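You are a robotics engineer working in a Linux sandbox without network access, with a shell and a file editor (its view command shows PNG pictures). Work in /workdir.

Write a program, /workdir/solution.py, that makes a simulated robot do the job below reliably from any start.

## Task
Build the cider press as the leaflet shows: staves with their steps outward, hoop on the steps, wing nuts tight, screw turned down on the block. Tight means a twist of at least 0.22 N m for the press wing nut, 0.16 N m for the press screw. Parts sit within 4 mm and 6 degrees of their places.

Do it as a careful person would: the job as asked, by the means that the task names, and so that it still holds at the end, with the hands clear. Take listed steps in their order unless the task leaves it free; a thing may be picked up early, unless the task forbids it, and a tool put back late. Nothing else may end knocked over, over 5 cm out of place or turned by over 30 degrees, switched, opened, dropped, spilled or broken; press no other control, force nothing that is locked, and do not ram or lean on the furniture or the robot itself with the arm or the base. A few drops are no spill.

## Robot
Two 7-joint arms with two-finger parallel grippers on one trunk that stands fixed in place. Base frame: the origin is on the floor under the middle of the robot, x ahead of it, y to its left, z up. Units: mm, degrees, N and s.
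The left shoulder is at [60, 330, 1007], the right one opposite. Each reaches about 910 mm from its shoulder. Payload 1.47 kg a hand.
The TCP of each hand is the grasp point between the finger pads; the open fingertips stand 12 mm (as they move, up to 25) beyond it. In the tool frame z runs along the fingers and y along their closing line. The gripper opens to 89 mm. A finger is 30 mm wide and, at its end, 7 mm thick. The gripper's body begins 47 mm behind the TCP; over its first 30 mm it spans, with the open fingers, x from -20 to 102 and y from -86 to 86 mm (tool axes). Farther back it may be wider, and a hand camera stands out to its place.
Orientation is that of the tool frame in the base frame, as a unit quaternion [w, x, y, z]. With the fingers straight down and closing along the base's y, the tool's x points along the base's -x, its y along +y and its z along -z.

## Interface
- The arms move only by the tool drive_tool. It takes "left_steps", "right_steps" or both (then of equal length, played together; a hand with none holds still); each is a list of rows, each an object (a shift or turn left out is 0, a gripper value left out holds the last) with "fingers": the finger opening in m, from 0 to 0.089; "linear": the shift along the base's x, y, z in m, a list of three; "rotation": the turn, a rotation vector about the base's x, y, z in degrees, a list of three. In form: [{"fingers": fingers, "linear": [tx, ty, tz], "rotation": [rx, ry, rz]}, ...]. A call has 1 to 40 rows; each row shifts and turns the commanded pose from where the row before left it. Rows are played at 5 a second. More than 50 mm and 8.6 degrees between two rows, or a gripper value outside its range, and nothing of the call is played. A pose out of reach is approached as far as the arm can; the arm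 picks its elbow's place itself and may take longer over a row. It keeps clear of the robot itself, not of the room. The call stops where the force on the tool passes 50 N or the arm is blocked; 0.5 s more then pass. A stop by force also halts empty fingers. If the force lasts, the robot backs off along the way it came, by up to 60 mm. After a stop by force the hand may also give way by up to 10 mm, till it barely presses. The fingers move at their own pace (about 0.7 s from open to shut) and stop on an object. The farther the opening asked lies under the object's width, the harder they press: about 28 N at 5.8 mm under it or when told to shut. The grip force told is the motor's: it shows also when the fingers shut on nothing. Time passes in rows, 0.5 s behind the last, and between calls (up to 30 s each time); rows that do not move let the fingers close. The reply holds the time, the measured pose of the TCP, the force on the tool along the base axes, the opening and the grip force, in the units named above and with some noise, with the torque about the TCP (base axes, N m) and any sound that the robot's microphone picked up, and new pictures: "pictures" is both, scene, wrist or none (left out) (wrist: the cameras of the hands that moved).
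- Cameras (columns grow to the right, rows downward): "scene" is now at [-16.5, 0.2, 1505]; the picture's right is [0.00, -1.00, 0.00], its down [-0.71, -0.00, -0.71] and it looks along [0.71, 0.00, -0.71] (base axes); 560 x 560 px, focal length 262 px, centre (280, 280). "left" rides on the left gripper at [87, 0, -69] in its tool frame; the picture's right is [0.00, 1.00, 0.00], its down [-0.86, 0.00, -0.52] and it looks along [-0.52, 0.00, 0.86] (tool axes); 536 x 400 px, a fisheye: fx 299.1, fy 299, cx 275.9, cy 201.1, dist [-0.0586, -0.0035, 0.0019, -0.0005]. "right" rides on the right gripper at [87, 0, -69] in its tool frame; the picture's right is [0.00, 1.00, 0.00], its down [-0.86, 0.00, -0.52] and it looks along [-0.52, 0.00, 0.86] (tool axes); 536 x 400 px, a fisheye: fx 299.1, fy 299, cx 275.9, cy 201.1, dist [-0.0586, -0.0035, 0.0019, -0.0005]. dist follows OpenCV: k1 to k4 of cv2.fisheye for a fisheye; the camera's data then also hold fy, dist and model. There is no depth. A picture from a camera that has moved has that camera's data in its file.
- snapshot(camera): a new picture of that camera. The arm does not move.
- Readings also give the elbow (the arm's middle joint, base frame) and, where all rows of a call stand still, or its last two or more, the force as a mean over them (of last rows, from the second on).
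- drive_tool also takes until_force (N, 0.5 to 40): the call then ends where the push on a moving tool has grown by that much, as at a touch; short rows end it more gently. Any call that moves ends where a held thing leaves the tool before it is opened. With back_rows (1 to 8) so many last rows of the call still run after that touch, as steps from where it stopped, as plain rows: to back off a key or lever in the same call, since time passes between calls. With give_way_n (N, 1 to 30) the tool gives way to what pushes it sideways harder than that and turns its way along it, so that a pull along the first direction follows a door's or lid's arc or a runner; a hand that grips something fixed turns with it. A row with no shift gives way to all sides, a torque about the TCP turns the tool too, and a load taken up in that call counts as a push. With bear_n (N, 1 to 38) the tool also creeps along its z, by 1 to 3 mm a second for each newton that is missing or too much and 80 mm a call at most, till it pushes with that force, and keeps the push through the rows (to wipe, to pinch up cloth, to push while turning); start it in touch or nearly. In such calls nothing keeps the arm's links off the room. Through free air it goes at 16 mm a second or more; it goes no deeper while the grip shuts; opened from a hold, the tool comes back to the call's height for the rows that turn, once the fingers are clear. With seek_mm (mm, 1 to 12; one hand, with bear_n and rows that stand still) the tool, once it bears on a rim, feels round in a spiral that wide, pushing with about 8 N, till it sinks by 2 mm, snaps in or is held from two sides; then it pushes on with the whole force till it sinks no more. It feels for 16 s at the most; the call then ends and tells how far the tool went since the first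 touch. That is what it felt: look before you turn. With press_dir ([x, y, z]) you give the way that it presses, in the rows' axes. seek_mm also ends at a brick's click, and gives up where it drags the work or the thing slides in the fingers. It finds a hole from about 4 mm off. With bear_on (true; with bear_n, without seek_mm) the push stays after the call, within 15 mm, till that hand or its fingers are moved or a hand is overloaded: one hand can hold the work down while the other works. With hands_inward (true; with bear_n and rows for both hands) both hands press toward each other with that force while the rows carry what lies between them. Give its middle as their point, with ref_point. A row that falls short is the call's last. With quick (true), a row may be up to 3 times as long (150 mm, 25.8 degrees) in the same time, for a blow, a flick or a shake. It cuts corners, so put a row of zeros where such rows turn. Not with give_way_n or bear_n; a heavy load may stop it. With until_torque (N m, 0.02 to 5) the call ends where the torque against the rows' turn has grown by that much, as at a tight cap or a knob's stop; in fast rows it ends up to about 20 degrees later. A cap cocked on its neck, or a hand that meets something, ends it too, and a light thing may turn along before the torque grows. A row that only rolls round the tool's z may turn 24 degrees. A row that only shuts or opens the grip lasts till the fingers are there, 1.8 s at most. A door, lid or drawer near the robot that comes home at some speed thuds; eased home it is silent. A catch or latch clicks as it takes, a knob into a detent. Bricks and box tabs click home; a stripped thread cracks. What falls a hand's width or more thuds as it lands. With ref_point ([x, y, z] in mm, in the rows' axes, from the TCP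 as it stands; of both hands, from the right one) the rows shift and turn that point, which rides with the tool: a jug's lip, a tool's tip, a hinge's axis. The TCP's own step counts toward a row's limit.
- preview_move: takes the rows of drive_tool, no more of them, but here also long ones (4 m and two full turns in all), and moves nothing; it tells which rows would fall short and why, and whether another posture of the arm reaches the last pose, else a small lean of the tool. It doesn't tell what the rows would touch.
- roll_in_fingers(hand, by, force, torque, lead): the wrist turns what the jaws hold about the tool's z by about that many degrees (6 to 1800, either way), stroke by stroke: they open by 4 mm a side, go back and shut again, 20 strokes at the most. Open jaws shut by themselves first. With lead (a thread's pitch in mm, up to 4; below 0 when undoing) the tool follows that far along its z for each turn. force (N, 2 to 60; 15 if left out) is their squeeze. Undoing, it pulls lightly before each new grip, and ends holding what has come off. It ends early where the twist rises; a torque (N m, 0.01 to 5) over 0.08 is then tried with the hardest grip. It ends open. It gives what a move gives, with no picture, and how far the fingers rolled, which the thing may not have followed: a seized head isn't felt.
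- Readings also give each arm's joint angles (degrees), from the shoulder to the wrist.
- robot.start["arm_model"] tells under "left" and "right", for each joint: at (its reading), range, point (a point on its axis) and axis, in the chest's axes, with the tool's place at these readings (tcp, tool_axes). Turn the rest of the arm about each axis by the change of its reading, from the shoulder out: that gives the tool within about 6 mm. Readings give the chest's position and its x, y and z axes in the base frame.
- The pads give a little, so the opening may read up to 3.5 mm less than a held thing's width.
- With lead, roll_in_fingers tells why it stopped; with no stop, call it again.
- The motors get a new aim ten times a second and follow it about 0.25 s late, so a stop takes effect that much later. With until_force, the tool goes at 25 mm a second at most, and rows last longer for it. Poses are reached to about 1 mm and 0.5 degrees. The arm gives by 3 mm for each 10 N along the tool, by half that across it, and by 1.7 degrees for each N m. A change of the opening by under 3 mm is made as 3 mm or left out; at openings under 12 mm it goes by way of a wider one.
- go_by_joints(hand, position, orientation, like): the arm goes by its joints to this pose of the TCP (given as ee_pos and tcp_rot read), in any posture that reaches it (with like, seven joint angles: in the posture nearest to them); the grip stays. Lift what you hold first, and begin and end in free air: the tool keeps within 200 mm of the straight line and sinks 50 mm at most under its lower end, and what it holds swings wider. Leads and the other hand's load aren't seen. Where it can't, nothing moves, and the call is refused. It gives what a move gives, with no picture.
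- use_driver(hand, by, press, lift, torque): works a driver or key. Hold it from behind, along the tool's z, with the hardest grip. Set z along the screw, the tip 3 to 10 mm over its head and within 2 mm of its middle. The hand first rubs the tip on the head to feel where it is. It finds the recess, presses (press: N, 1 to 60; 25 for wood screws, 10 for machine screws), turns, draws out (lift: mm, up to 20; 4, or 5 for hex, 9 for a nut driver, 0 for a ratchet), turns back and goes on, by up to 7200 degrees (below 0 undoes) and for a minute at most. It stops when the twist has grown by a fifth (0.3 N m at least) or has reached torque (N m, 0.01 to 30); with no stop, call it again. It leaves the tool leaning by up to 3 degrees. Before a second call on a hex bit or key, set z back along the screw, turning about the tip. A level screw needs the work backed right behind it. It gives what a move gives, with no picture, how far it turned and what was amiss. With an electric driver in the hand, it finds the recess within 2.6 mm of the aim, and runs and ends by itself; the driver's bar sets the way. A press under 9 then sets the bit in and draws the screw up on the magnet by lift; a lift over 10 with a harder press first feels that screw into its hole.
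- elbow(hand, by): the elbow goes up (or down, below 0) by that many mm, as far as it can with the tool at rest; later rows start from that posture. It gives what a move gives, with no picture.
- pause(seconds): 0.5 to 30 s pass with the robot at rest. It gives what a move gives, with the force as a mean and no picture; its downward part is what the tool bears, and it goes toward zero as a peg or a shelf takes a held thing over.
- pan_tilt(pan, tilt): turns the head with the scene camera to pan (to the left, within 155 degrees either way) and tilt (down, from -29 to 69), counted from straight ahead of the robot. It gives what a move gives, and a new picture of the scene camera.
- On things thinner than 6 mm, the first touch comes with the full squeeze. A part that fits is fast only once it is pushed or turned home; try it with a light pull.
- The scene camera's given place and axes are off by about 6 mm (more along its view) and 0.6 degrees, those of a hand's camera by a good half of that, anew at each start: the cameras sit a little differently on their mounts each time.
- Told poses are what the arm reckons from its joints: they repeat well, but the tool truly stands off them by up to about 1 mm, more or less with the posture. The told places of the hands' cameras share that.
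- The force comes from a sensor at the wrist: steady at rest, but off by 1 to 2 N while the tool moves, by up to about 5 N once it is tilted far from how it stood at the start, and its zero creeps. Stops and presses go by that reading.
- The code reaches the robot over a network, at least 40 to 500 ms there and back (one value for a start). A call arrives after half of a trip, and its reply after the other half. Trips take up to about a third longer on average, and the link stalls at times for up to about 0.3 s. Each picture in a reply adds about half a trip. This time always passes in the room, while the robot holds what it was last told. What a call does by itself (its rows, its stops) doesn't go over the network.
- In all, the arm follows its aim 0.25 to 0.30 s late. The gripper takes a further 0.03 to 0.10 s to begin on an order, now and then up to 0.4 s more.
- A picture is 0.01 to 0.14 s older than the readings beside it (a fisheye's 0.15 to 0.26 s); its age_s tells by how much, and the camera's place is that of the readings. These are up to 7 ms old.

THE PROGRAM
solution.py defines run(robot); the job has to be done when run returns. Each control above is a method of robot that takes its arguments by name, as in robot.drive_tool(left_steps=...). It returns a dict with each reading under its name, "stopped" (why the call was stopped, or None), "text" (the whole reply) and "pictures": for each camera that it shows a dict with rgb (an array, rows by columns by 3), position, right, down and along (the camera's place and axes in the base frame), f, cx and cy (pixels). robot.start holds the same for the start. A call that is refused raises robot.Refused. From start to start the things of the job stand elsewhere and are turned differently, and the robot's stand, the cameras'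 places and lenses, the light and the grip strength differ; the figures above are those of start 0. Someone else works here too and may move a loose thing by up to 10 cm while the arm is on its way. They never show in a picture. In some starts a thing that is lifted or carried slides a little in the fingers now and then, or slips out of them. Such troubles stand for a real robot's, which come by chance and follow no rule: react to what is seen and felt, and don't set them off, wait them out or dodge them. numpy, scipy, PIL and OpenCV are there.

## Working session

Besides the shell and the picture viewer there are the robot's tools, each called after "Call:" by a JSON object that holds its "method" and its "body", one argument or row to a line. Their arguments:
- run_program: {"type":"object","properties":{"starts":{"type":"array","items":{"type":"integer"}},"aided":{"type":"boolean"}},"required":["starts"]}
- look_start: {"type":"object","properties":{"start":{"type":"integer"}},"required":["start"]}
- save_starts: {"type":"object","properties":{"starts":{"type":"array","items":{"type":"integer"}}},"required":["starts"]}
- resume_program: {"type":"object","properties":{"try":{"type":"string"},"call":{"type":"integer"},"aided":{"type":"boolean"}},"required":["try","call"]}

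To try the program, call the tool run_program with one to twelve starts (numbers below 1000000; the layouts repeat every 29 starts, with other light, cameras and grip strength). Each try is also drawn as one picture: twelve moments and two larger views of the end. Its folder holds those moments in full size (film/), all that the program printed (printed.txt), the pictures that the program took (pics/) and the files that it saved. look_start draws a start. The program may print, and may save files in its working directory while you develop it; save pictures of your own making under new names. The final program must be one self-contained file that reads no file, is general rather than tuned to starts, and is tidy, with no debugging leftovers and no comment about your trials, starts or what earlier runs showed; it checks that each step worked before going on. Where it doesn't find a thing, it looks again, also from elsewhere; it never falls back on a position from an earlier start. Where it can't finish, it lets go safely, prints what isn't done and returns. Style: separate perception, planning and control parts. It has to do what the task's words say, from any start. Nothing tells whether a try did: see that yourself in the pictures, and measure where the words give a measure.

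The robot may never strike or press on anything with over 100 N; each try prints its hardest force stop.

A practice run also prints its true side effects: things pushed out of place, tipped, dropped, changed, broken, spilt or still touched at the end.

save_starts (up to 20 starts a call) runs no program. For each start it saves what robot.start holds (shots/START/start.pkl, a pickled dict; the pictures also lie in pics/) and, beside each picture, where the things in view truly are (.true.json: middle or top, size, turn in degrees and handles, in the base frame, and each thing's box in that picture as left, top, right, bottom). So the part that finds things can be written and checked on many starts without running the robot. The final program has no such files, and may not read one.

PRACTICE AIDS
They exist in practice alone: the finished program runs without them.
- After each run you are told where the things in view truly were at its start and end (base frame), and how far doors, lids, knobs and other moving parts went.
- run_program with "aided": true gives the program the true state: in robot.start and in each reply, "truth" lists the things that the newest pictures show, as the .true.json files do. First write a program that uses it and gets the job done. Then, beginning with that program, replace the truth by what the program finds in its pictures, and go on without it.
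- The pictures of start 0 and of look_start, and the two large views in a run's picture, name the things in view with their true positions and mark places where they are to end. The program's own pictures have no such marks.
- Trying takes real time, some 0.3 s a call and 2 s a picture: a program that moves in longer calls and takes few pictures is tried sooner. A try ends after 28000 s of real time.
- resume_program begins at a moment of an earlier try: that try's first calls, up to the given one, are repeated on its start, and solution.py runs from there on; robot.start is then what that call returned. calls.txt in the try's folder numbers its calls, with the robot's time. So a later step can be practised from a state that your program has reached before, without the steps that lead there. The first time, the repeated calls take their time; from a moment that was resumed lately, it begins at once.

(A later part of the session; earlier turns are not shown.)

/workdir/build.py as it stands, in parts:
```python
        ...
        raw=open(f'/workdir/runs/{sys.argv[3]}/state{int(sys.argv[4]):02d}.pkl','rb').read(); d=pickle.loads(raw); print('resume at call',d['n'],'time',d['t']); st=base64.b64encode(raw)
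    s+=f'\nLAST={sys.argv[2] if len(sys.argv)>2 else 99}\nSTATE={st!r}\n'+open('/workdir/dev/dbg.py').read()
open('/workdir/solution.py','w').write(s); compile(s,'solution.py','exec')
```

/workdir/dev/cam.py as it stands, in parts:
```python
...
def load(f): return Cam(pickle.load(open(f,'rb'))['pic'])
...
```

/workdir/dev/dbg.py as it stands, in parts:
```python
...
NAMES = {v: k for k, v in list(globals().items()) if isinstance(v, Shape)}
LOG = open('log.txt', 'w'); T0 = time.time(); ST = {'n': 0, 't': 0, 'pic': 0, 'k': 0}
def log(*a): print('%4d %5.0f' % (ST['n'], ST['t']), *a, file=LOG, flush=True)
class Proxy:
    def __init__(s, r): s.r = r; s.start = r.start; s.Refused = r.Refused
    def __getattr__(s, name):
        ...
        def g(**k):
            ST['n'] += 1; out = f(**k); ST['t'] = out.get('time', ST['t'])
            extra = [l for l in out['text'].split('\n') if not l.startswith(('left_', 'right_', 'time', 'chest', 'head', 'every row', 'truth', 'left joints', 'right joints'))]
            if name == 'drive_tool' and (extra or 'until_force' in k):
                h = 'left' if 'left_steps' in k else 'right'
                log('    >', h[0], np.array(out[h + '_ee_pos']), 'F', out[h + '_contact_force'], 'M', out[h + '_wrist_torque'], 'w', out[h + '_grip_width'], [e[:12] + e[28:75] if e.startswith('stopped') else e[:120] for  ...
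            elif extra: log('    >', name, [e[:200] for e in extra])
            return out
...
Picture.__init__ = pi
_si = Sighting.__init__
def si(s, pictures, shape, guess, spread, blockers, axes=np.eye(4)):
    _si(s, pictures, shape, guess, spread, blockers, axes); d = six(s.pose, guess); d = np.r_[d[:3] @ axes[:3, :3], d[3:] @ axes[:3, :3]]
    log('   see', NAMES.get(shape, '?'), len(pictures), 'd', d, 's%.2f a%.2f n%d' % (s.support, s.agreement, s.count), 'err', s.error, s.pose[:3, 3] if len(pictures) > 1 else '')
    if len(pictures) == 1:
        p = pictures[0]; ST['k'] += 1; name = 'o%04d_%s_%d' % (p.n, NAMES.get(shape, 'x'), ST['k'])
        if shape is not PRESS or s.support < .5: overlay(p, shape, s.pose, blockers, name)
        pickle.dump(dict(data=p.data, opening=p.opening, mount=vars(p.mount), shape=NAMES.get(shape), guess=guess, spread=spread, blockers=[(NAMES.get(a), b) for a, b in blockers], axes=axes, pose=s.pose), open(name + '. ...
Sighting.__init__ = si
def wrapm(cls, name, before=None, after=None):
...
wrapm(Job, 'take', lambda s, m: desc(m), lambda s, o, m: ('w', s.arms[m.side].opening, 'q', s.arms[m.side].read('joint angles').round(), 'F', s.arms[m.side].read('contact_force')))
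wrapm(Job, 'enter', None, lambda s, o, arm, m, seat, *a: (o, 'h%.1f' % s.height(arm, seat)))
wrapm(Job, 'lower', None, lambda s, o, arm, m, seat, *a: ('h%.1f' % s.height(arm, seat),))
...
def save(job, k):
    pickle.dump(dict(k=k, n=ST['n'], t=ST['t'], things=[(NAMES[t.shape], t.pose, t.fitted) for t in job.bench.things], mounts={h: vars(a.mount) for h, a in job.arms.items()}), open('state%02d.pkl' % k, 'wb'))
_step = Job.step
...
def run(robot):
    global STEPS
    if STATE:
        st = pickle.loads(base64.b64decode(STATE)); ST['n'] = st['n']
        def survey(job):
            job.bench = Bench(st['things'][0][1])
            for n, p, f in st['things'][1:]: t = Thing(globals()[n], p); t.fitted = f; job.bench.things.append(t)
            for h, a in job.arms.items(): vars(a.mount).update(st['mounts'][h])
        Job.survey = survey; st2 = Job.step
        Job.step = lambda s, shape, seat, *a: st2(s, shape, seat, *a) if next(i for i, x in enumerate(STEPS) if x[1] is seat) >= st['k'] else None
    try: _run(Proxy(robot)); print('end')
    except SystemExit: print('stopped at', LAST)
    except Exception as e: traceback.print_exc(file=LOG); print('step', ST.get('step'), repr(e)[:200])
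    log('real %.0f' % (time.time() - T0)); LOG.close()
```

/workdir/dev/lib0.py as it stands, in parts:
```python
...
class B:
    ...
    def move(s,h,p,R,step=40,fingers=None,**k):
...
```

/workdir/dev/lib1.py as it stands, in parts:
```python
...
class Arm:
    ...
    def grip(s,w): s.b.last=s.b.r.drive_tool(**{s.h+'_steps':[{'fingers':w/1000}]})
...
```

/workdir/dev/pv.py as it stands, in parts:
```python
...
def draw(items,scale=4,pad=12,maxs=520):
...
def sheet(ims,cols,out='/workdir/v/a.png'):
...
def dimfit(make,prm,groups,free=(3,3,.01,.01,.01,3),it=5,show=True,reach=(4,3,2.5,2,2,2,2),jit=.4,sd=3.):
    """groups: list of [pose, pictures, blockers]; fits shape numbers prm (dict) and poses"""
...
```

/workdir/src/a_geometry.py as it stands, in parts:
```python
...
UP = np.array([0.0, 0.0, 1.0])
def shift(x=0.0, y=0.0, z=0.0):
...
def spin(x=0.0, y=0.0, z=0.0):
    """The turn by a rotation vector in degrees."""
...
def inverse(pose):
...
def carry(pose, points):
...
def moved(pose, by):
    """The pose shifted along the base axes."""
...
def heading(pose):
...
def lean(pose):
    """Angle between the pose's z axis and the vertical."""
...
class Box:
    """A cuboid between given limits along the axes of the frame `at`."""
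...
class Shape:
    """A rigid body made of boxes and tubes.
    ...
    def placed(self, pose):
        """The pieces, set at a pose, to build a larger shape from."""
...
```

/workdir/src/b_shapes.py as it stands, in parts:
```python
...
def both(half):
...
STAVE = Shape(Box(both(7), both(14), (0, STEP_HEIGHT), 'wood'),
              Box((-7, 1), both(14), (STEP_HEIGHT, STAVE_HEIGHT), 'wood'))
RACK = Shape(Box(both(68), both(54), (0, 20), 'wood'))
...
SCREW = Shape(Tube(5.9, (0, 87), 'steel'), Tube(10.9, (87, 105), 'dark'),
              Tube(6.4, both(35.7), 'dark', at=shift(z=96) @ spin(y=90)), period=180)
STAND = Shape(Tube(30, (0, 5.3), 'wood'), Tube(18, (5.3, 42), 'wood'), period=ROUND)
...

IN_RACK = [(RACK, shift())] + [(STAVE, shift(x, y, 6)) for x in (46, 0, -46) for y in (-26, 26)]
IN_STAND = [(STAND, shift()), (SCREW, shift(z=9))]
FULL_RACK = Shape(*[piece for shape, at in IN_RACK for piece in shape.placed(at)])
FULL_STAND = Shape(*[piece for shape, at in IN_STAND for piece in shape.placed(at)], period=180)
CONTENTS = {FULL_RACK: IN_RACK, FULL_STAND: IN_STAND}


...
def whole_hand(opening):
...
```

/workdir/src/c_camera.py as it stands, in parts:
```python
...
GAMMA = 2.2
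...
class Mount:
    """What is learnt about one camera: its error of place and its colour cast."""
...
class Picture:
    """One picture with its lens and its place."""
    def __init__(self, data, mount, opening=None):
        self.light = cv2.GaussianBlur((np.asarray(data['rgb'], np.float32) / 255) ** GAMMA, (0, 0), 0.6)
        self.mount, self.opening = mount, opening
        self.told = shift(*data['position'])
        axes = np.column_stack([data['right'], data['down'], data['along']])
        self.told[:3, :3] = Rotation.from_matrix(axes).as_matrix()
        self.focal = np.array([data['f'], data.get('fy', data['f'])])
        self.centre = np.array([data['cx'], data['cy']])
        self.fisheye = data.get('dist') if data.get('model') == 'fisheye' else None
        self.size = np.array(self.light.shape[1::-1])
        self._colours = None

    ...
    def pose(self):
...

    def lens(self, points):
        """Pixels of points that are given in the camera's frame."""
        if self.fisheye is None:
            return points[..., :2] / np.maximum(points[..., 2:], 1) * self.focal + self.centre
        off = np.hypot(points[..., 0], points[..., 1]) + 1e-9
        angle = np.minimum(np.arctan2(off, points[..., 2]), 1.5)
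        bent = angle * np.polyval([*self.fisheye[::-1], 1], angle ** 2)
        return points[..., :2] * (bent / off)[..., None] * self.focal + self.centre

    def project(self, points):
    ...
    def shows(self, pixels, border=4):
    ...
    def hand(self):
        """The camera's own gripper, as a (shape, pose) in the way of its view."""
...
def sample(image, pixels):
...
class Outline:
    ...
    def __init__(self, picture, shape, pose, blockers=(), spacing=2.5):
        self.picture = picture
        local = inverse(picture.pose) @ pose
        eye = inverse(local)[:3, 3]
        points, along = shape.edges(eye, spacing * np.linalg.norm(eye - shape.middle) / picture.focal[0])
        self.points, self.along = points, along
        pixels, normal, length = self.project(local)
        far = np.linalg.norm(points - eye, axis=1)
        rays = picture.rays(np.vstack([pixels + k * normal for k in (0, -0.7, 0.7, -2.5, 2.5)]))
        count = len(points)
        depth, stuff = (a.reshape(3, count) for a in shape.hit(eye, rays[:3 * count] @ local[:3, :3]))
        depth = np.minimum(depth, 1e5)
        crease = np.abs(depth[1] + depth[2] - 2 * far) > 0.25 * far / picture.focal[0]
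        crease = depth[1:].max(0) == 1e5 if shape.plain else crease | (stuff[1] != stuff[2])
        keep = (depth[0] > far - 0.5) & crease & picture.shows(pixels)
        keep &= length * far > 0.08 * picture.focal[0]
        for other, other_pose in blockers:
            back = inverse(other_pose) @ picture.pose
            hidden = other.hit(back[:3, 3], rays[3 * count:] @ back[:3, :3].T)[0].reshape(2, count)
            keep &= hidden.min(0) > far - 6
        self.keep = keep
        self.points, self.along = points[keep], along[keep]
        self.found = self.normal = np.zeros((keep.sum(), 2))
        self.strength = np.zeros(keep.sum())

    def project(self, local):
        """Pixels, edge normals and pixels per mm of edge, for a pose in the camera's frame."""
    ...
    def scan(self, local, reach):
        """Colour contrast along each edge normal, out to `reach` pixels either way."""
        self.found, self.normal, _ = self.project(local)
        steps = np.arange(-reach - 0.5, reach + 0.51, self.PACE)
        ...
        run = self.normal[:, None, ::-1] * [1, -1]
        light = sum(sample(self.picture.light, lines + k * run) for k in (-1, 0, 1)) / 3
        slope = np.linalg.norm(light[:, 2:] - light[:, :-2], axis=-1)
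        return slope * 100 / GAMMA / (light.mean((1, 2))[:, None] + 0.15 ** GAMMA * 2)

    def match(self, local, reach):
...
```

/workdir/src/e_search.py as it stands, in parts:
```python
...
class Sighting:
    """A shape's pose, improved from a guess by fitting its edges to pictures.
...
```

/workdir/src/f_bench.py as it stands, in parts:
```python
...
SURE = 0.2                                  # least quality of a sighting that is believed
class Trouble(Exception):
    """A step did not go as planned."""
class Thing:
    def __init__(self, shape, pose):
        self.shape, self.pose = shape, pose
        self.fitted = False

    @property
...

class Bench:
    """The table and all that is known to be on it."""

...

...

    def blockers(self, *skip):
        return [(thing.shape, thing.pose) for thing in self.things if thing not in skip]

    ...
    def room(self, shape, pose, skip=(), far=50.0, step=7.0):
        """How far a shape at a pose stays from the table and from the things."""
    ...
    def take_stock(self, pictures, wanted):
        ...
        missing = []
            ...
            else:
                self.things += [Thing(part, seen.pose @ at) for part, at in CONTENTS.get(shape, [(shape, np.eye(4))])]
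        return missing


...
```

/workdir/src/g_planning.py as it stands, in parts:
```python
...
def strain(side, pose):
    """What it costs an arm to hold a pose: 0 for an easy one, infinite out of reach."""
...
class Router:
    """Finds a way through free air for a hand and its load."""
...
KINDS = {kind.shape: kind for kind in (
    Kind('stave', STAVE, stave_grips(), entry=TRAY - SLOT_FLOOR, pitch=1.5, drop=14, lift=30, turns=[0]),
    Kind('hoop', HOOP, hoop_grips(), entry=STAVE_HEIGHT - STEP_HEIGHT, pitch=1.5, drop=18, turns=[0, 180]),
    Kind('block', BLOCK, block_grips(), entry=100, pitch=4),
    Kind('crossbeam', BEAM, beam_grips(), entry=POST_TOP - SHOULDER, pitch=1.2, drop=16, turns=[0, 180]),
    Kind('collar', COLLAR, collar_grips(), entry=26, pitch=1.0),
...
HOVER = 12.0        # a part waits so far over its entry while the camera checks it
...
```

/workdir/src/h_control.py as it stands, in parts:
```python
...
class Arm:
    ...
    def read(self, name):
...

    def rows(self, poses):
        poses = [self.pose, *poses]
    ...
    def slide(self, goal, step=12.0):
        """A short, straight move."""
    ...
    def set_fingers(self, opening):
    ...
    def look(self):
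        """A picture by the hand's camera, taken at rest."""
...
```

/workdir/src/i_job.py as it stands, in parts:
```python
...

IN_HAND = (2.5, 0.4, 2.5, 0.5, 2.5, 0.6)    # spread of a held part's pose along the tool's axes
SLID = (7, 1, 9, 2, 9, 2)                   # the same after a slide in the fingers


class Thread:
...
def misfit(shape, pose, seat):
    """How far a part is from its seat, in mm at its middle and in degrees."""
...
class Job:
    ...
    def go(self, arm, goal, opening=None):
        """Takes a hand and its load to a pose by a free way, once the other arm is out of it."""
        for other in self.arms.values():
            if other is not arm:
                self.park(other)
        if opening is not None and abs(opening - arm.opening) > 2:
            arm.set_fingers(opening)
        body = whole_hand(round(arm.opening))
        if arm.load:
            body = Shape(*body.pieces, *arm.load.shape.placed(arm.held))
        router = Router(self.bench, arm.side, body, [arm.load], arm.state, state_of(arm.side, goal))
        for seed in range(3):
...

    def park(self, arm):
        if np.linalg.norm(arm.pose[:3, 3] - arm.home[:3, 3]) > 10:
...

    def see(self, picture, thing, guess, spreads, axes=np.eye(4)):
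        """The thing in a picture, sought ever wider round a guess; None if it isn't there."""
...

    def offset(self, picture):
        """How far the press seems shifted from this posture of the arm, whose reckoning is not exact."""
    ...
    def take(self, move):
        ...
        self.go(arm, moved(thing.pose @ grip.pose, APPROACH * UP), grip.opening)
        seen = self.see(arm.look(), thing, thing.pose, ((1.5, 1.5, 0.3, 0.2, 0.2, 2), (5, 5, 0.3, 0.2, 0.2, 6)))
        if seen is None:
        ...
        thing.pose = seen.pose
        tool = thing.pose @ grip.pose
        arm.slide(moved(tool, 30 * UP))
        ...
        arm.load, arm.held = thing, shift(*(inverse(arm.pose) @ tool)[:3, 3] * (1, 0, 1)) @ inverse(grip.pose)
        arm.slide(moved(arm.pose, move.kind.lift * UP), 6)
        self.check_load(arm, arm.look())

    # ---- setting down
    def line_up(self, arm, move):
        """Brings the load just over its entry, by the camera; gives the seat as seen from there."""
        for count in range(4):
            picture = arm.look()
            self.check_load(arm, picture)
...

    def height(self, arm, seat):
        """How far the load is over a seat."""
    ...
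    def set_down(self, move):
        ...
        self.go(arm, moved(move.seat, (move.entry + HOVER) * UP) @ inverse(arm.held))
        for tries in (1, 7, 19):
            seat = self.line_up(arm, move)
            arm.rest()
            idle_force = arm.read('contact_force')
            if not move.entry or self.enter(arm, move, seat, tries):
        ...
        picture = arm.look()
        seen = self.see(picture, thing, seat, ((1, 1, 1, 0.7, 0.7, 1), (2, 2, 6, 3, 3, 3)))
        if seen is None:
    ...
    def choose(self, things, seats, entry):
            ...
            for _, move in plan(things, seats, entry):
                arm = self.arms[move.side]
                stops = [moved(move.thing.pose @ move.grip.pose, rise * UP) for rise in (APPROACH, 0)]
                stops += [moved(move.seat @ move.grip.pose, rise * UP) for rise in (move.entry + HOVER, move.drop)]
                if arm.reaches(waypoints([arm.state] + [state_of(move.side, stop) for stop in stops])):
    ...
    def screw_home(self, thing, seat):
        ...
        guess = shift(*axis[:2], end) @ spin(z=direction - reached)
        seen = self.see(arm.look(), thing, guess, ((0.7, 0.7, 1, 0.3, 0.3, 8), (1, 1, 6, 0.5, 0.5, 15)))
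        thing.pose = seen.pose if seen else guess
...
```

View /workdir/v/a.png

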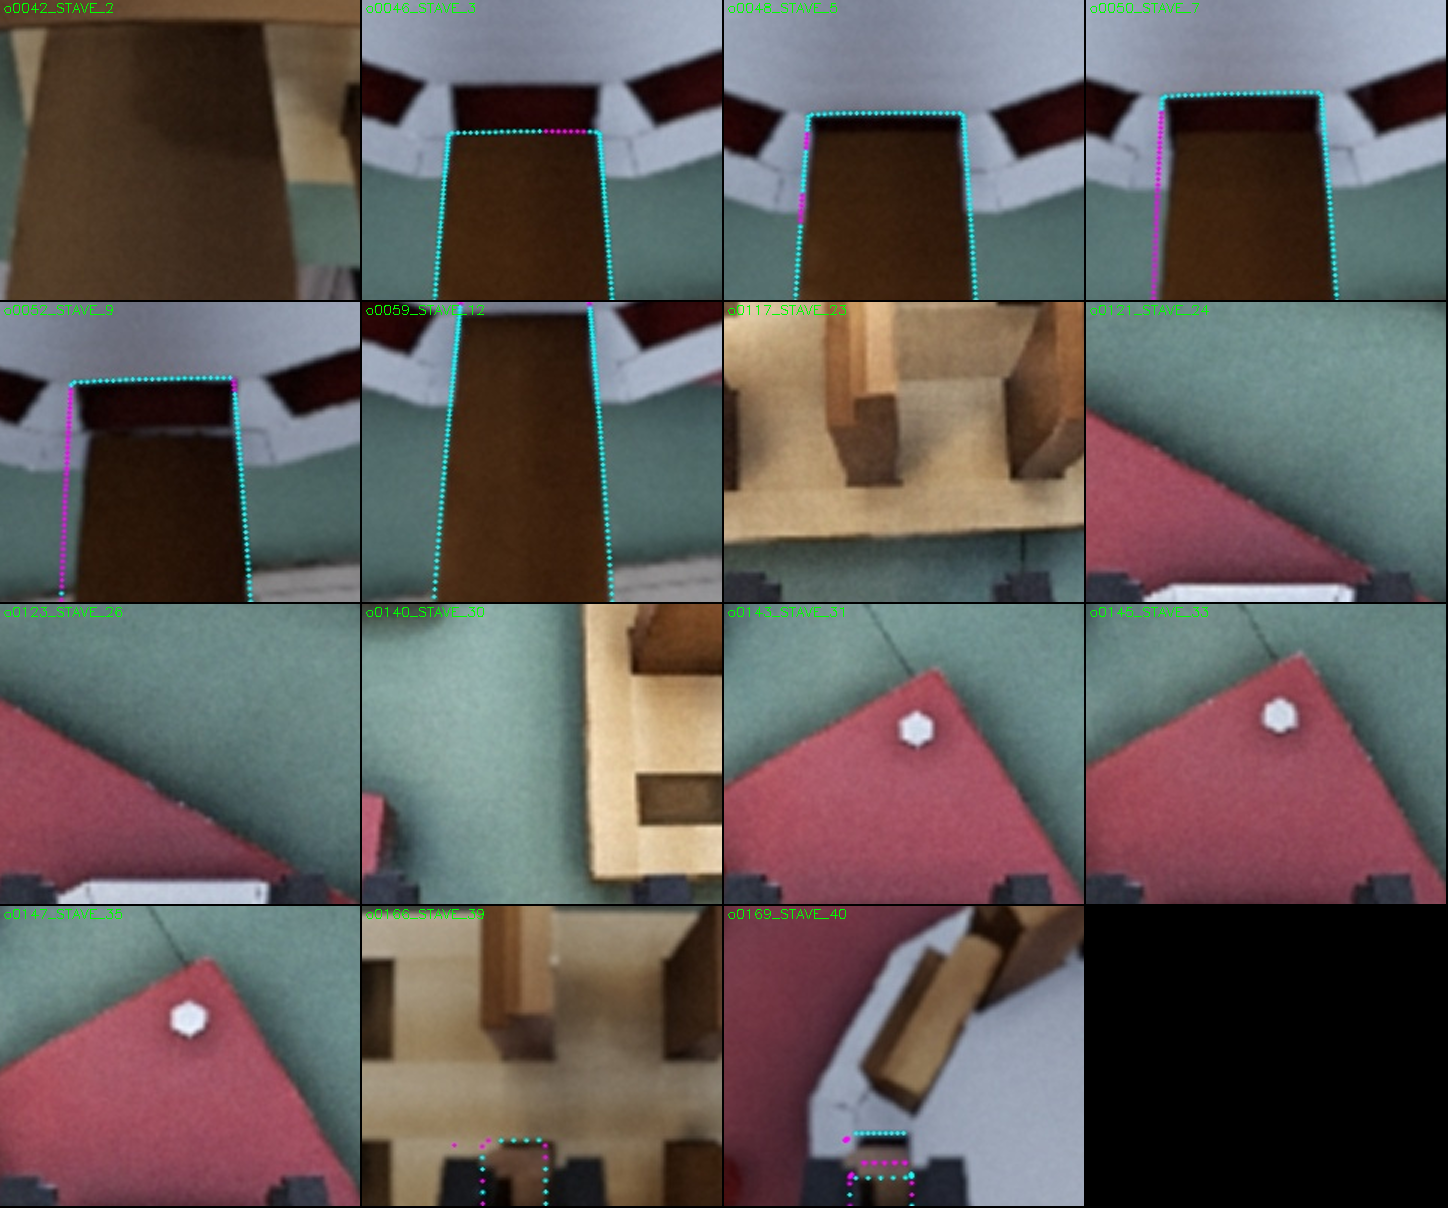

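```bash
cd /workdir && dev/m.py 017_start0 4 4 crop=235,130,325,300 o0068_STAVE_13 o0093 o0135 o0161; grep -n "^ *1[3-6][0-9] " runs/017_start0/log.txt | cut -c1-110 | grep -v "> l" | head -20
```

```text
188: 130   271     > r [798.4  38.1 954.5] F [-0.8, 0.2, 0.0] M [-0.03, -0.11, -0.03] w 32.8 ["right joints al
189: 130   271    see STAVE 1 d [ 0.3 -0.2 -1.  -0.1 -0.3  0. ] s0.80 a0.77 n116 err [0.3 0.3 0.9 0.4 0.4 0.6]
190: 130   271  set_down -> [1.1 0.3]
191: 130   271 == step 2 STAVE real 223
192: 131   271 take stave right [ 520.2 -159.8  739.6] to [779.3  71.  760.2] h0>60 tilt45 w28 drop14 st262/61
193: 132   273     > r [798.4  38.1 954.5] F [-0.7, 0.3, 0.0] M [-0.04, -0.09, -0.04] w 42.1 ["right joints al
194: 134   277     > r [ 507.9 -158.5  919.9] F [-0.8, 0.2, 0.0] M [-0.02, -0.09, -0.01] w 42.1 ["right joints
195: 135   278     > r [ 508.2 -158.6  919.9] F [-0.8, 0.2, 0.1] M [-0.03, -0.09, -0.02] w 42.1 ["right joints
196: 135   278    see STAVE 1 d [-1.  -2.1 -0.   0.1  0.1 -0. ] s0.87 a0.90 n87 err [0.2 0.2 0.3 0.2 0.2 0.5] 
197: 136   279     > r [ 506.7 -161.3  904. ] F [-0.9, 0.3, 0.3] M [-0.03, -0.1, -0.01] w 42.1 ["right joints 
198: 137   281     > r [ 507.2 -161.3  875.3] F [-0.9, 0.2, 0.2] M [-0.02, -0.1, 0.01] w 42.1 ["right joints a
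199: 138   282     > r [ 507.  -161.6  875.1] F [-1.0, 0.0, 0.4] M [-0.03, -0.09, 0.01] w 28.1 ["right joints 
200: 139   284     > r [ 507.8 -161.6  905.1] F [-0.8, 0.3, -0.2] M [-0.05, -0.09, -0.02] w 28.1 ["right joint
201: 140   285     > r [ 507.8 -161.4  905. ] F [-0.8, 0.4, 0.0] M [-0.05, -0.07, -0.04] w 28.1 ["right joints
202: 140   285    see STAVE 1 d [ 0.2  0.  -2.3 -0.2 -0.5  0. ] s0.94 a0.89 n62 err [0.9 0.3 1.1 0.4 0.4 0.4] 
203: 140   285  take -> w 28.1 q [ 19.  -6.  -1. 144. -98.  13. 111.] F [-0.8  0.4  0. ]
204: 142   293     > r [773.3  60.5 925.3] F [-1.1, 0.0, -0.2] M [-0.02, -0.13, -0.08] w 28.1 ["right joints a
205: 143   294     > r [773.2  60.6 925.3] F [-1.2, -0.1, -0.2] M [-0.02, -0.14, -0.09] w 28.1 ["right joints 
206: 143   294    see STAVE 1 d [ 0.7 -0.  -0.2  0.1  0.1  0.1] s0.93 a0.85 n65 err [0.8 0.3 1.1 0.4 0.4 0.4] 
207: 143   294    see PRESS 1 d [-0.9 -0.8  0.7  0.  -0.   0. ] s0.85 a0.64 n311 err [0.1 0.1 0.2 0.  0.  0. ]
```

View /workdir/v/a.png

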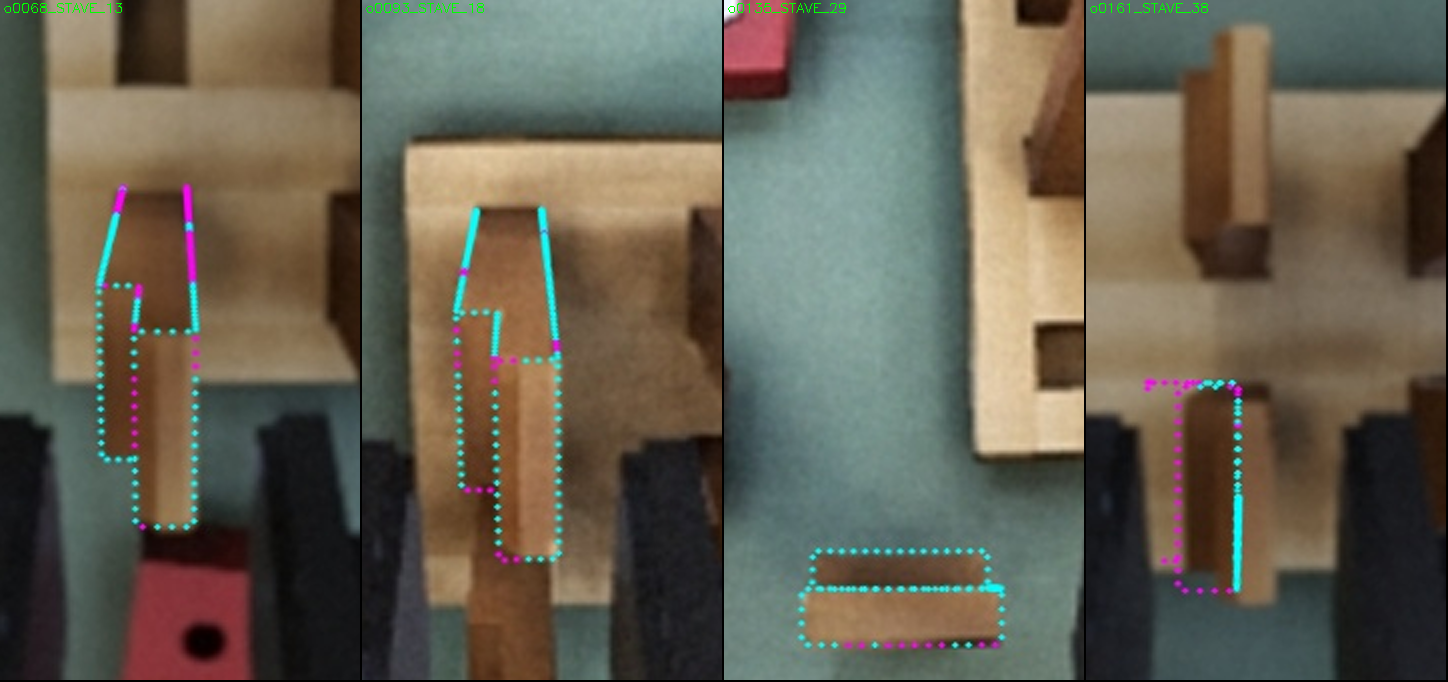

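```bash
cd /workdir && python3 - <<'E'
import re
p='src/c_camera.py'; s=open(p).read()
s=s.replace("""        keep &= length * far > 0.08 * picture.focal[0]
""","""        share = np.minimum(length * far / picture.focal[0], 1)      # an edge seen end on counts for less
        keep &= np.diff(np.floor(np.cumsum(share)), prepend=0) > 0
""")
s=s.replace("""        self.light = cv2.GaussianBlur((np.asarray(data['rgb'], np.float32) / 255) ** GAMMA, (0, 0), 0.6)
""","""        self.light = cv2.GaussianBlur((np.asarray(data['rgb'], np.float32) / 255) ** GAMMA, (0, 0), 0.6)
        self.lights = [self.light]
""")
s=s.replace("""    def lens(self, points):""","""    def steadied(self, other):
        \"\"\"The picture with only those edges that another has at the same pixels: what rides with the hand.\"\"\"
        picture = copy.copy(self)
        picture.lights = [self.light, other.light]
        return picture

    def lens(self, points):""")
s=s.replace("""        light = sum(sample(self.picture.light, lines + k * run) for k in (-1, 0, 1)) / 3
        slope = np.linalg.norm(light[:, 2:] - light[:, :-2], axis=-1)
        return slope * 100 / GAMMA / (light.mean((1, 2))[:, None] + 0.15 ** GAMMA * 2)
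""","""        contrasts = []
        for image in self.picture.lights:
            light = sum(sample(image, lines + k * run) for k in (-1, 0, 1)) / 3
            slope = np.linalg.norm(light[:, 2:] - light[:, :-2], axis=-1)
            contrasts.append(slope * 100 / GAMMA / (light.mean((1, 2))[:, None] + 0.15 ** GAMMA * 2))
        return np.min(contrasts, axis=0)
""")
open(p,'w').write(s)
E
cat >> dev/pv.py <<'E'

def loadsight(f):
    "a Sighting pickle of the dev wrapper -> picture, dict"
    d=pickle.load(open(f,'rb')); m=Mount(); vars(m).update(d['mount']); p=Picture(d['data'],m,d['opening']); p.raw=np.asarray(d['data']['rgb'])
    if d.get('other') is not None: p=p.steadied(Picture(d['other'],m,d['opening']))
    d['blockers']=[(globals()[n],P) for n,P in d['blockers']]; d['shape']=globals()[d['shape']]
    return p,d
E
cat > dev/t13.py <<'E'
exec(open('/workdir/dev/pv.py').read())
ims=[]
for f in ['017_start0/o0059*','017_start0/o0130*','017_start0/o0154*','017_start0/o0169*40','017_start0/o0161*']:
    p,d=loadsight(sorted(glob.glob('/workdir/runs/'+f+'.pkl'))[0])
    for S,P in [(d['shape'],d['pose'])]+d['blockers']:
        if S is STAVE:
            c=p.project(carry(P,[0,0,112]))
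            if p.shows(c,45) and np.linalg.norm(carry(P,[0,0,112])-p.pose[:3,3])<170:
                c=c.astype(int); ims.append(cv2.resize(np.clip(p.raw[c[1]-40:c[1]+40,c[0]-40:c[0]+40,::-1]*1.5,0,255).astype(np.uint8),None,fx=3.5,fy=3.5,interpolation=cv2.INTER_CUBIC))
sheet(ims[:15],5)
E
python3 dev/t13.py
```

```text
(no output)
```

View /workdir/v/a.png

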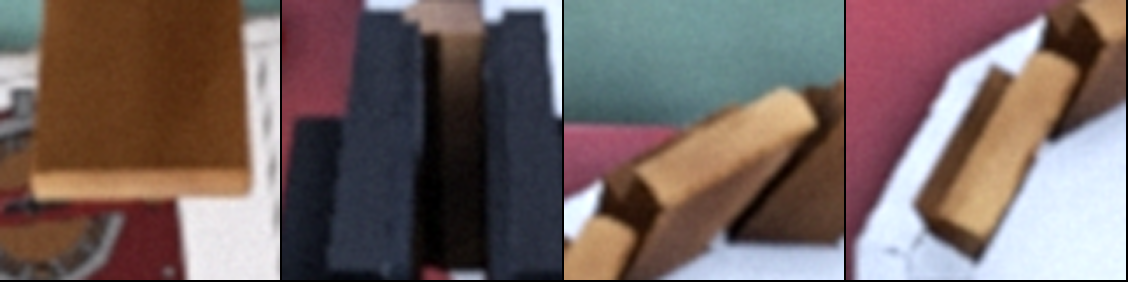

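```bash
cd /workdir && cat > dev/t14.py <<'E'
exec(open('/workdir/dev/pv.py').read())
def make(c,h,t,H,S):
    L=np.hypot(c,h); a=np.degrees(np.arctan2(c,h))
    return Shape(Box(both(7),both(14),(0,S),'wood'),Box((-7,t-c),both(14),(S,H),'wood'),Box((-7,t),both(14),(S,H-h),'wood'),
        Box((-2.5,0),both(14),(0,L),'wood',shift(t,0,H-h)@spin(y=-a)))
groups=[]
import os
for f in sorted(glob.glob('/workdir/runs/017_start*/o*STAVE*.pkl')):
    p,d=loadsight(f)
    if d['spread'][0]!=1.5: continue
    s=Sighting([p],make(3,5,1,120,96),d['guess'],d['spread'],d['blockers']); print(f[-28:],(s.pose-d['guess'])[:3,3],'%.2f'%s.support,s.count)
    if s.support>.6: groups.append([s.pose,[p],d['blockers']])
for h in (3,6):
    prm,items=dimfit(make,dict(c=3,h=h,t=1,H=120,S=96),groups,free=(3,3,.5,.1,.1,3),reach=(3,2.5,2,2,2))
sheet([draw([i],maxs=330) for i in items[:12]],6)
E
python3 dev/t14.py
```

```text
017_start0/o0037_STAVE_1.pkl [ 0.33 -0.4   0.8 ] 0.78 120
17_start0/o0068_STAVE_13.pkl [ 2.41 -0.64  0.02] 0.70 130
17_start0/o0093_STAVE_18.pkl [-2.03 -0.21 -0.14] 0.86 138
17_start0/o0112_STAVE_22.pkl [-1.14 -1.1   0.11] 0.69 145
17_start0/o0135_STAVE_29.pkl [-0.97 -2.14 -0.04] 0.67 123
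17_start0/o0161_STAVE_38.pkl [-3.59  0.69 -0.09] 0.61 185
017_start1/o0037_STAVE_1.pkl [0.51 0.38 0.12] 0.83 116
17_start1/o0079_STAVE_20.pkl [ 1.21  1.09 -0.12] 0.87 136
17_start1/o0100_STAVE_24.pkl [-0.43 -0.09 -0.13] 0.79 145
17_start1/o0121_STAVE_28.pkl [ 0.08 -0.21 -0.01] 0.83 145
017_start3/o0037_STAVE_1.pkl [ 0.25 -0.18  0.03] 0.75 119
017_start5/o0037_STAVE_1.pkl [ 0.6  -2.16  0.04] 0.47 138
17_start5/o0064_STAVE_10.pkl [ 1.39 -3.13 -0.06] 0.63 129
17_start5/o0094_STAVE_22.pkl [ 0.9   2.11 -0.03] 0.80 131
c=3.24(0.06), h=14.34(0.92), t=1.19(0.05), H=119.76(0.26), S=94.53(0.42) support 0.77
c=3.23(0.06), h=12.72(0.98), t=1.16(0.05), H=119.62(0.27), S=94.43(0.42) support 0.79
```

View /workdir/v/a.png

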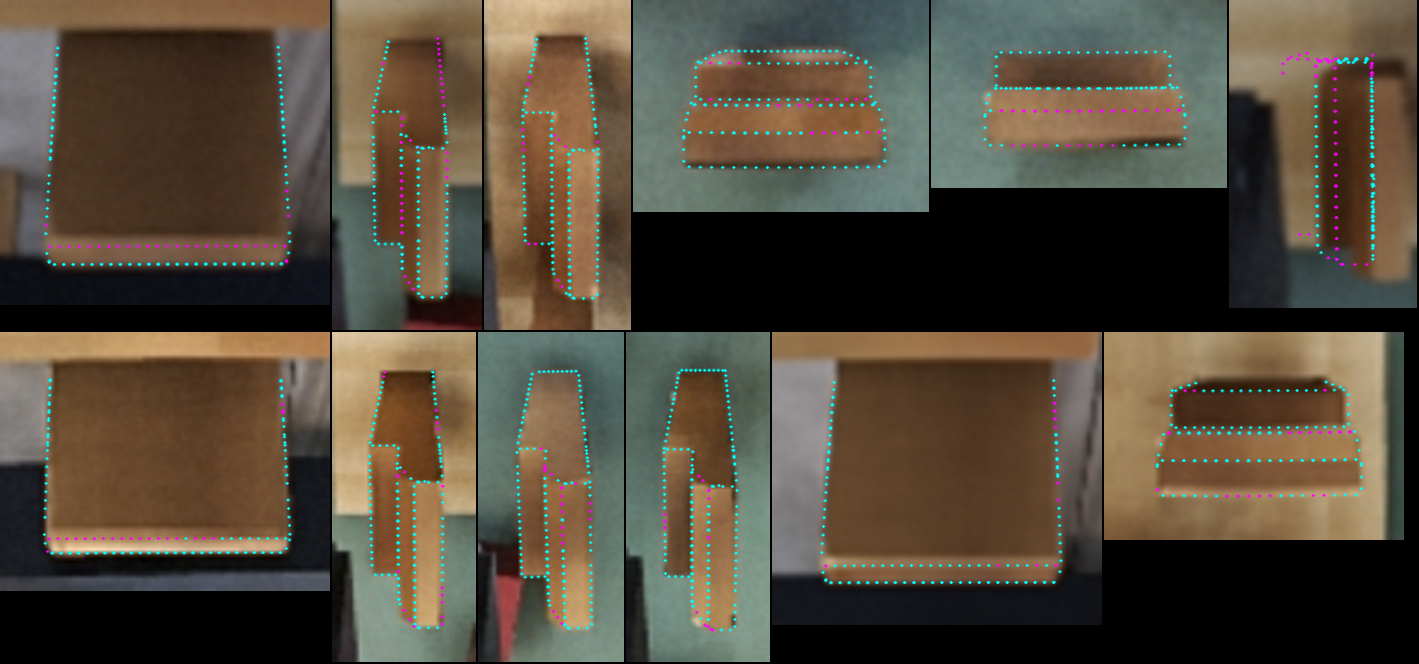

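```bash
cd /workdir && python3 - <<'E'
def sub(p,a,b):
    s=open(p).read(); assert s.count(a)==1,(p,a,s.count(a)); open(p,'w').write(s.replace(a,b))
p='src/f_bench.py'
sub(p,"""    def __init__(self, shape, pose):
        self.shape, self.pose = shape, pose
        self.fitted = False
""","""    def __init__(self, shape, pose, holder=None):
        self.shape, self.pose, self.holder = shape, pose, holder
        self.fitted = False
""")
sub(p,"""    def blockers(self, *skip):""","""    def group(self, thing):
        \"\"\"The things that move as one with this: a holder and all that stands in it, the holder first.\"\"\"
        holder = thing.holder or thing
        return [holder] + [other for other in self.things if other.holder is holder]

    def blockers(self, *skip):""")
sub(p,"""                self.things += [Thing(part, seen.pose @ at) for part, at in CONTENTS.get(shape, [(shape, np.eye(4))])]
""","""                holder, contents = CONTENTS.get(shape, (shape, []))
                holder = Thing(holder, seen.pose)
                self.things += [holder] + [Thing(part, seen.pose @ at, holder) for part, at in contents]
""")
sub(p,"""class Bench:""","""def joined(group):
    \"\"\"The shape of things together, in the frame of the first.\"\"\"
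    if len(group) == 1:
        return group[0].shape
    back = inverse(group[0].pose)
    return Shape(*[piece for thing in group for piece in thing.shape.placed(back @ thing.pose)],
                 period=max(thing.shape.period for thing in group))


def relocate(group, pose):
    \"\"\"Moves things together so that the first comes to a pose.\"\"\"
    change = pose @ inverse(group[0].pose)
    for thing in group:
        thing.pose = change @ thing.pose


class Bench:""")
p='src/b_shapes.py'
sub(p,"""IN_RACK = [(RACK, shift())] + [(STAVE, shift(x, y, 6)) for x in (46, 0, -46) for y in (-26, 26)]
IN_STAND = [(STAND, shift()), (SCREW, shift(z=9))]
FULL_RACK = Shape(*[piece for shape, at in IN_RACK for piece in shape.placed(at)])
FULL_STAND = Shape(*[piece for shape, at in IN_STAND for piece in shape.placed(at)], period=180)
CONTENTS = {FULL_RACK: IN_RACK, FULL_STAND: IN_STAND}
""","""IN_RACK = [(STAVE, shift(x, y, 6)) for x in (46, 0, -46) for y in (-26, 26)]
IN_STAND = [(SCREW, shift(z=9))]
FULL_RACK = Shape(*RACK.pieces, *[piece for shape, at in IN_RACK for piece in shape.placed(at)])
FULL_STAND = Shape(*STAND.pieces, *[piece for shape, at in IN_STAND for piece in shape.placed(at)], period=180)
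CONTENTS = {FULL_RACK: (RACK, IN_RACK), FULL_STAND: (STAND, IN_STAND)}
""")
p='src/i_job.py'
s=open(p).read()
a=s.index("    def see(self, picture"); b=s.index("    def offset(self, picture)")
s=s[:a]+'''    def see(self, picture, group, guess, spreads, axes=np.eye(4)):
        """A group of things in a picture, sought ever wider round a guess; None if it isn't there."""
        shape, blockers = joined(group), self.bench.blockers(*group)
        sightings = []
        for spread in spreads:
            sightings.append(Sighting([picture], shape, guess, spread, blockers, axes))
            if sightings[-1].support > 0.6 and sightings[-1].quality > SURE:
                break
        seen = max(sightings, key=lambda seen: seen.quality)
        return seen if seen.quality > SURE else None

    def check_load(self, arm):
        """Updates how the load sits in the fingers; gives the picture from where the hand then stands.

        Two pictures from a little apart tell the load's edges from those behind it.
        """
        first, body = arm.look(), arm.body()
        steps = [carry(spin(z=heading(arm.pose)), [x, y, 3]) for x in (-9, 9) for y in (-4, 4)]
        arm.slide(max((moved(arm.pose, step) for step in steps),
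                      key=lambda pose: self.bench.room(body, pose, [arm.load], 8) - strain(arm.side, pose)), 6)
        picture = arm.look()
        guess, steady = picture.tool @ arm.held, picture.steadied(first)
        seen = self.see(steady, [arm.load], guess, (IN_HAND, SLID), picture.tool)
        if seen is None:
            raise Trouble(f'the {KINDS[arm.load.shape].name} is not seen in the fingers')
        off, turned = misfit(arm.load.shape, seen.pose, guess)
        if off < 2.5 and turned < 1.5:
            seen = self.see(steady, [arm.load], guess, (AS_TAKEN,), picture.tool) or seen
        arm.load.pose = seen.pose
        arm.held = inverse(picture.tool) @ seen.pose
        return picture

'''+s[b:]
a=s.index("        seen = self.see(arm.look(), thing, thing.pose"); b=s.index("        tool = thing.pose @ grip.pose")
s=s[:a]+'''        picture, group = arm.look(), self.bench.group(thing)
        seen = self.see(picture, group, group[0].pose, ((1.5, 1.5, 0.5, 0.1, 0.1, 1), (5, 5, 0.5, 0.1, 0.1, 6)))
        if seen is None:
            raise Trouble(f'the {move.kind.name} is no longer where it was')
        relocate(group, seen.pose)
        if thing.holder:
            thing.pose = (self.see(picture, [thing], thing.pose, ((0.4, 0.4, 0.2, 0.15, 0.15, 1),)) or thing).pose
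'''+s[b:]
s=s.replace('''        arm.slide(moved(arm.pose, move.kind.lift * UP), 6)
        self.check_load(arm, arm.look())
''','''        thing.holder = None
        arm.slide(moved(arm.pose, move.kind.lift * UP), 6)
''')
a=s.index("        for count in range(4):\n            picture = arm.look()"); b=s.index("    def height(self")
s=s[:a]+'''        picture = self.check_load(arm)
        seat = self.offset(picture) @ move.seat if move.entry else move.seat
        goal = moved(seat, (move.entry + 5) * UP) @ inverse(arm.held)
        arm.slide(moved(goal, (arm.pose[2, 3] - goal[2, 3]) * UP), 6)
        arm.slide(goal, 4)
        return seat

'''+s[b:]
s=s.replace("seen = self.see(picture, thing, seat,","seen = self.see(picture, [thing], seat,").replace("self.see(arm.look(), thing, guess,","self.see(arm.look(), [thing], guess,")
s=s.replace('''        for other in self.arms.values():
            if other is not arm:
                self.park(other)
        if opening is not None and abs(opening - arm.opening) > 2:
            arm.set_fingers(opening)
        body = whole_hand(round(arm.opening))
        if arm.load:
            body = Shape(*body.pieces, *arm.load.shape.placed(arm.held))
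        router = Router(self.bench, arm.side, body,''','''        self.make_way(arm)
        if opening is not None and abs(opening - arm.opening) > 2:
            arm.set_fingers(opening)
        router = Router(self.bench, arm.side, arm.body(),''')
s=s.replace('''    def park(self, arm):''','''    def make_way(self, arm):
        for other in self.arms.values():
            if other is not arm:
                self.park(other)

    def park(self, arm):''')
s=s.replace('''                arm = self.arms[move.side]
                stops =''','''                arm = self.arms[move.side]
                self.make_way(arm)
                stops =''')
s=s.replace('''IN_HAND = (2.5, 0.4, 2.5, 0.5, 2.5, 0.6)    # spread of a held part's pose along the tool's axes
''','''AS_TAKEN = (0.3, 0.4, 0.3, 0.4, 0.25, 0.5)   # spread of a held part's pose along the tool's axes
IN_HAND = (2.5, 0.4, 2.5, 0.5, 2.5, 0.6)    # the same after a small slide in the fingers
''').replace("# the same after a slide in the fingers\n\n","# and after a large one\n\n")
s=s.replace('''        for tries in (1, 7, 19):
            seat = self.line_up(arm, move)
''','''        for tries in (1, 7, 19):
            arm.slide(moved(arm.pose, (move.entry + HOVER - self.height(arm, move.seat)) * UP), 6)
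            seat = self.line_up(arm, move)
''')
open(p,'w').write(s)
sub('src/h_control.py',"""    def rows(self, poses):""","""    def body(self):
        \"\"\"The hand with its load, in the tool frame.\"\"\"
        hand = whole_hand(round(self.opening))
        return Shape(*hand.pieces, *self.load.shape.placed(self.held)) if self.load else hand

    def rows(self, poses):""")
p='dev/dbg.py'
sub(p,"pickle.dump(dict(data=p.data,","pickle.dump(dict(data=p.data, other=getattr(p, 'other', None), pieces=None if shape in NAMES else [(type(q).__name__, vars(q)) for q in shape.pieces],")
sub(p,"_si = Sighting.__init__","""_sd = Picture.steadied
def sd(s, o):
    p = _sd(s, o); p.other = o.data; return p
Picture.steadied = sd
def truth_of(arm):
    ts = ST.get('truth') or []; ts = ts['things'] if isinstance(ts, dict) else ts; m = arm.load.middle
    t = min(ts, key=lambda t: np.linalg.norm(m - t.get('centre', [0, 0, 0])), default=None)
    return ('est-true', m - t['centre'], 'tilt %.1f/%s' % (lean(arm.load.pose), t.get('tilt'))) if t and 'centre' in t and np.linalg.norm(m - t['centre']) < 40 else ()
_si = Sighting.__init__""")
sub(p,"ST['t'] = out.get('time', ST['t'])","ST['t'] = out.get('time', ST['t']); ST['truth'] = out.get('truth') or ST.get('truth')")
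sub(p,"wrapm(Job, 'enter',","wrapm(Job, 'check_load', None, lambda s, o, arm: truth_of(arm))\nwrapm(Job, 'enter',")
sub(p,"things=[(NAMES[t.shape], t.pose, t.fitted) for t in job.bench.things]","things=[(NAMES[t.shape], t.pose, t.fitted, job.bench.things.index(t.holder) if t.holder else None) for t in job.bench.things]")
sub(p,"for n, p, f in st['things'][1:]: t = Thing(globals()[n], p);","for n, p, f, h in st['things'][1:]: t = Thing(globals()[n], p, h and job.bench.things[h]);")
sub(p,"traceback.print_exc(file=LOG);","isinstance(e, Trouble) or traceback.print_exc(file=LOG);")
sub(p,"    log('   see',","    if len(pictures) == 1 or s.quality > .2: log('   see',")
sub('dev/pv.py',"d['shape']=globals()[d['shape']]","""
    if d['shape']: d['shape']=globals()[d['shape']]
    else:
        ps=[]
        for n,v in d['pieces']: q=object.__new__(globals()[n]); vars(q).update(v); ps.append(q)
        d['shape']=Shape(*ps)""")
E
sed -i 's/for n,P in d\[.blockers.\]\]; $/for n,P in d["blockers"]]/' dev/pv.py; ./build.py dbg
```

```text
(no output)
```

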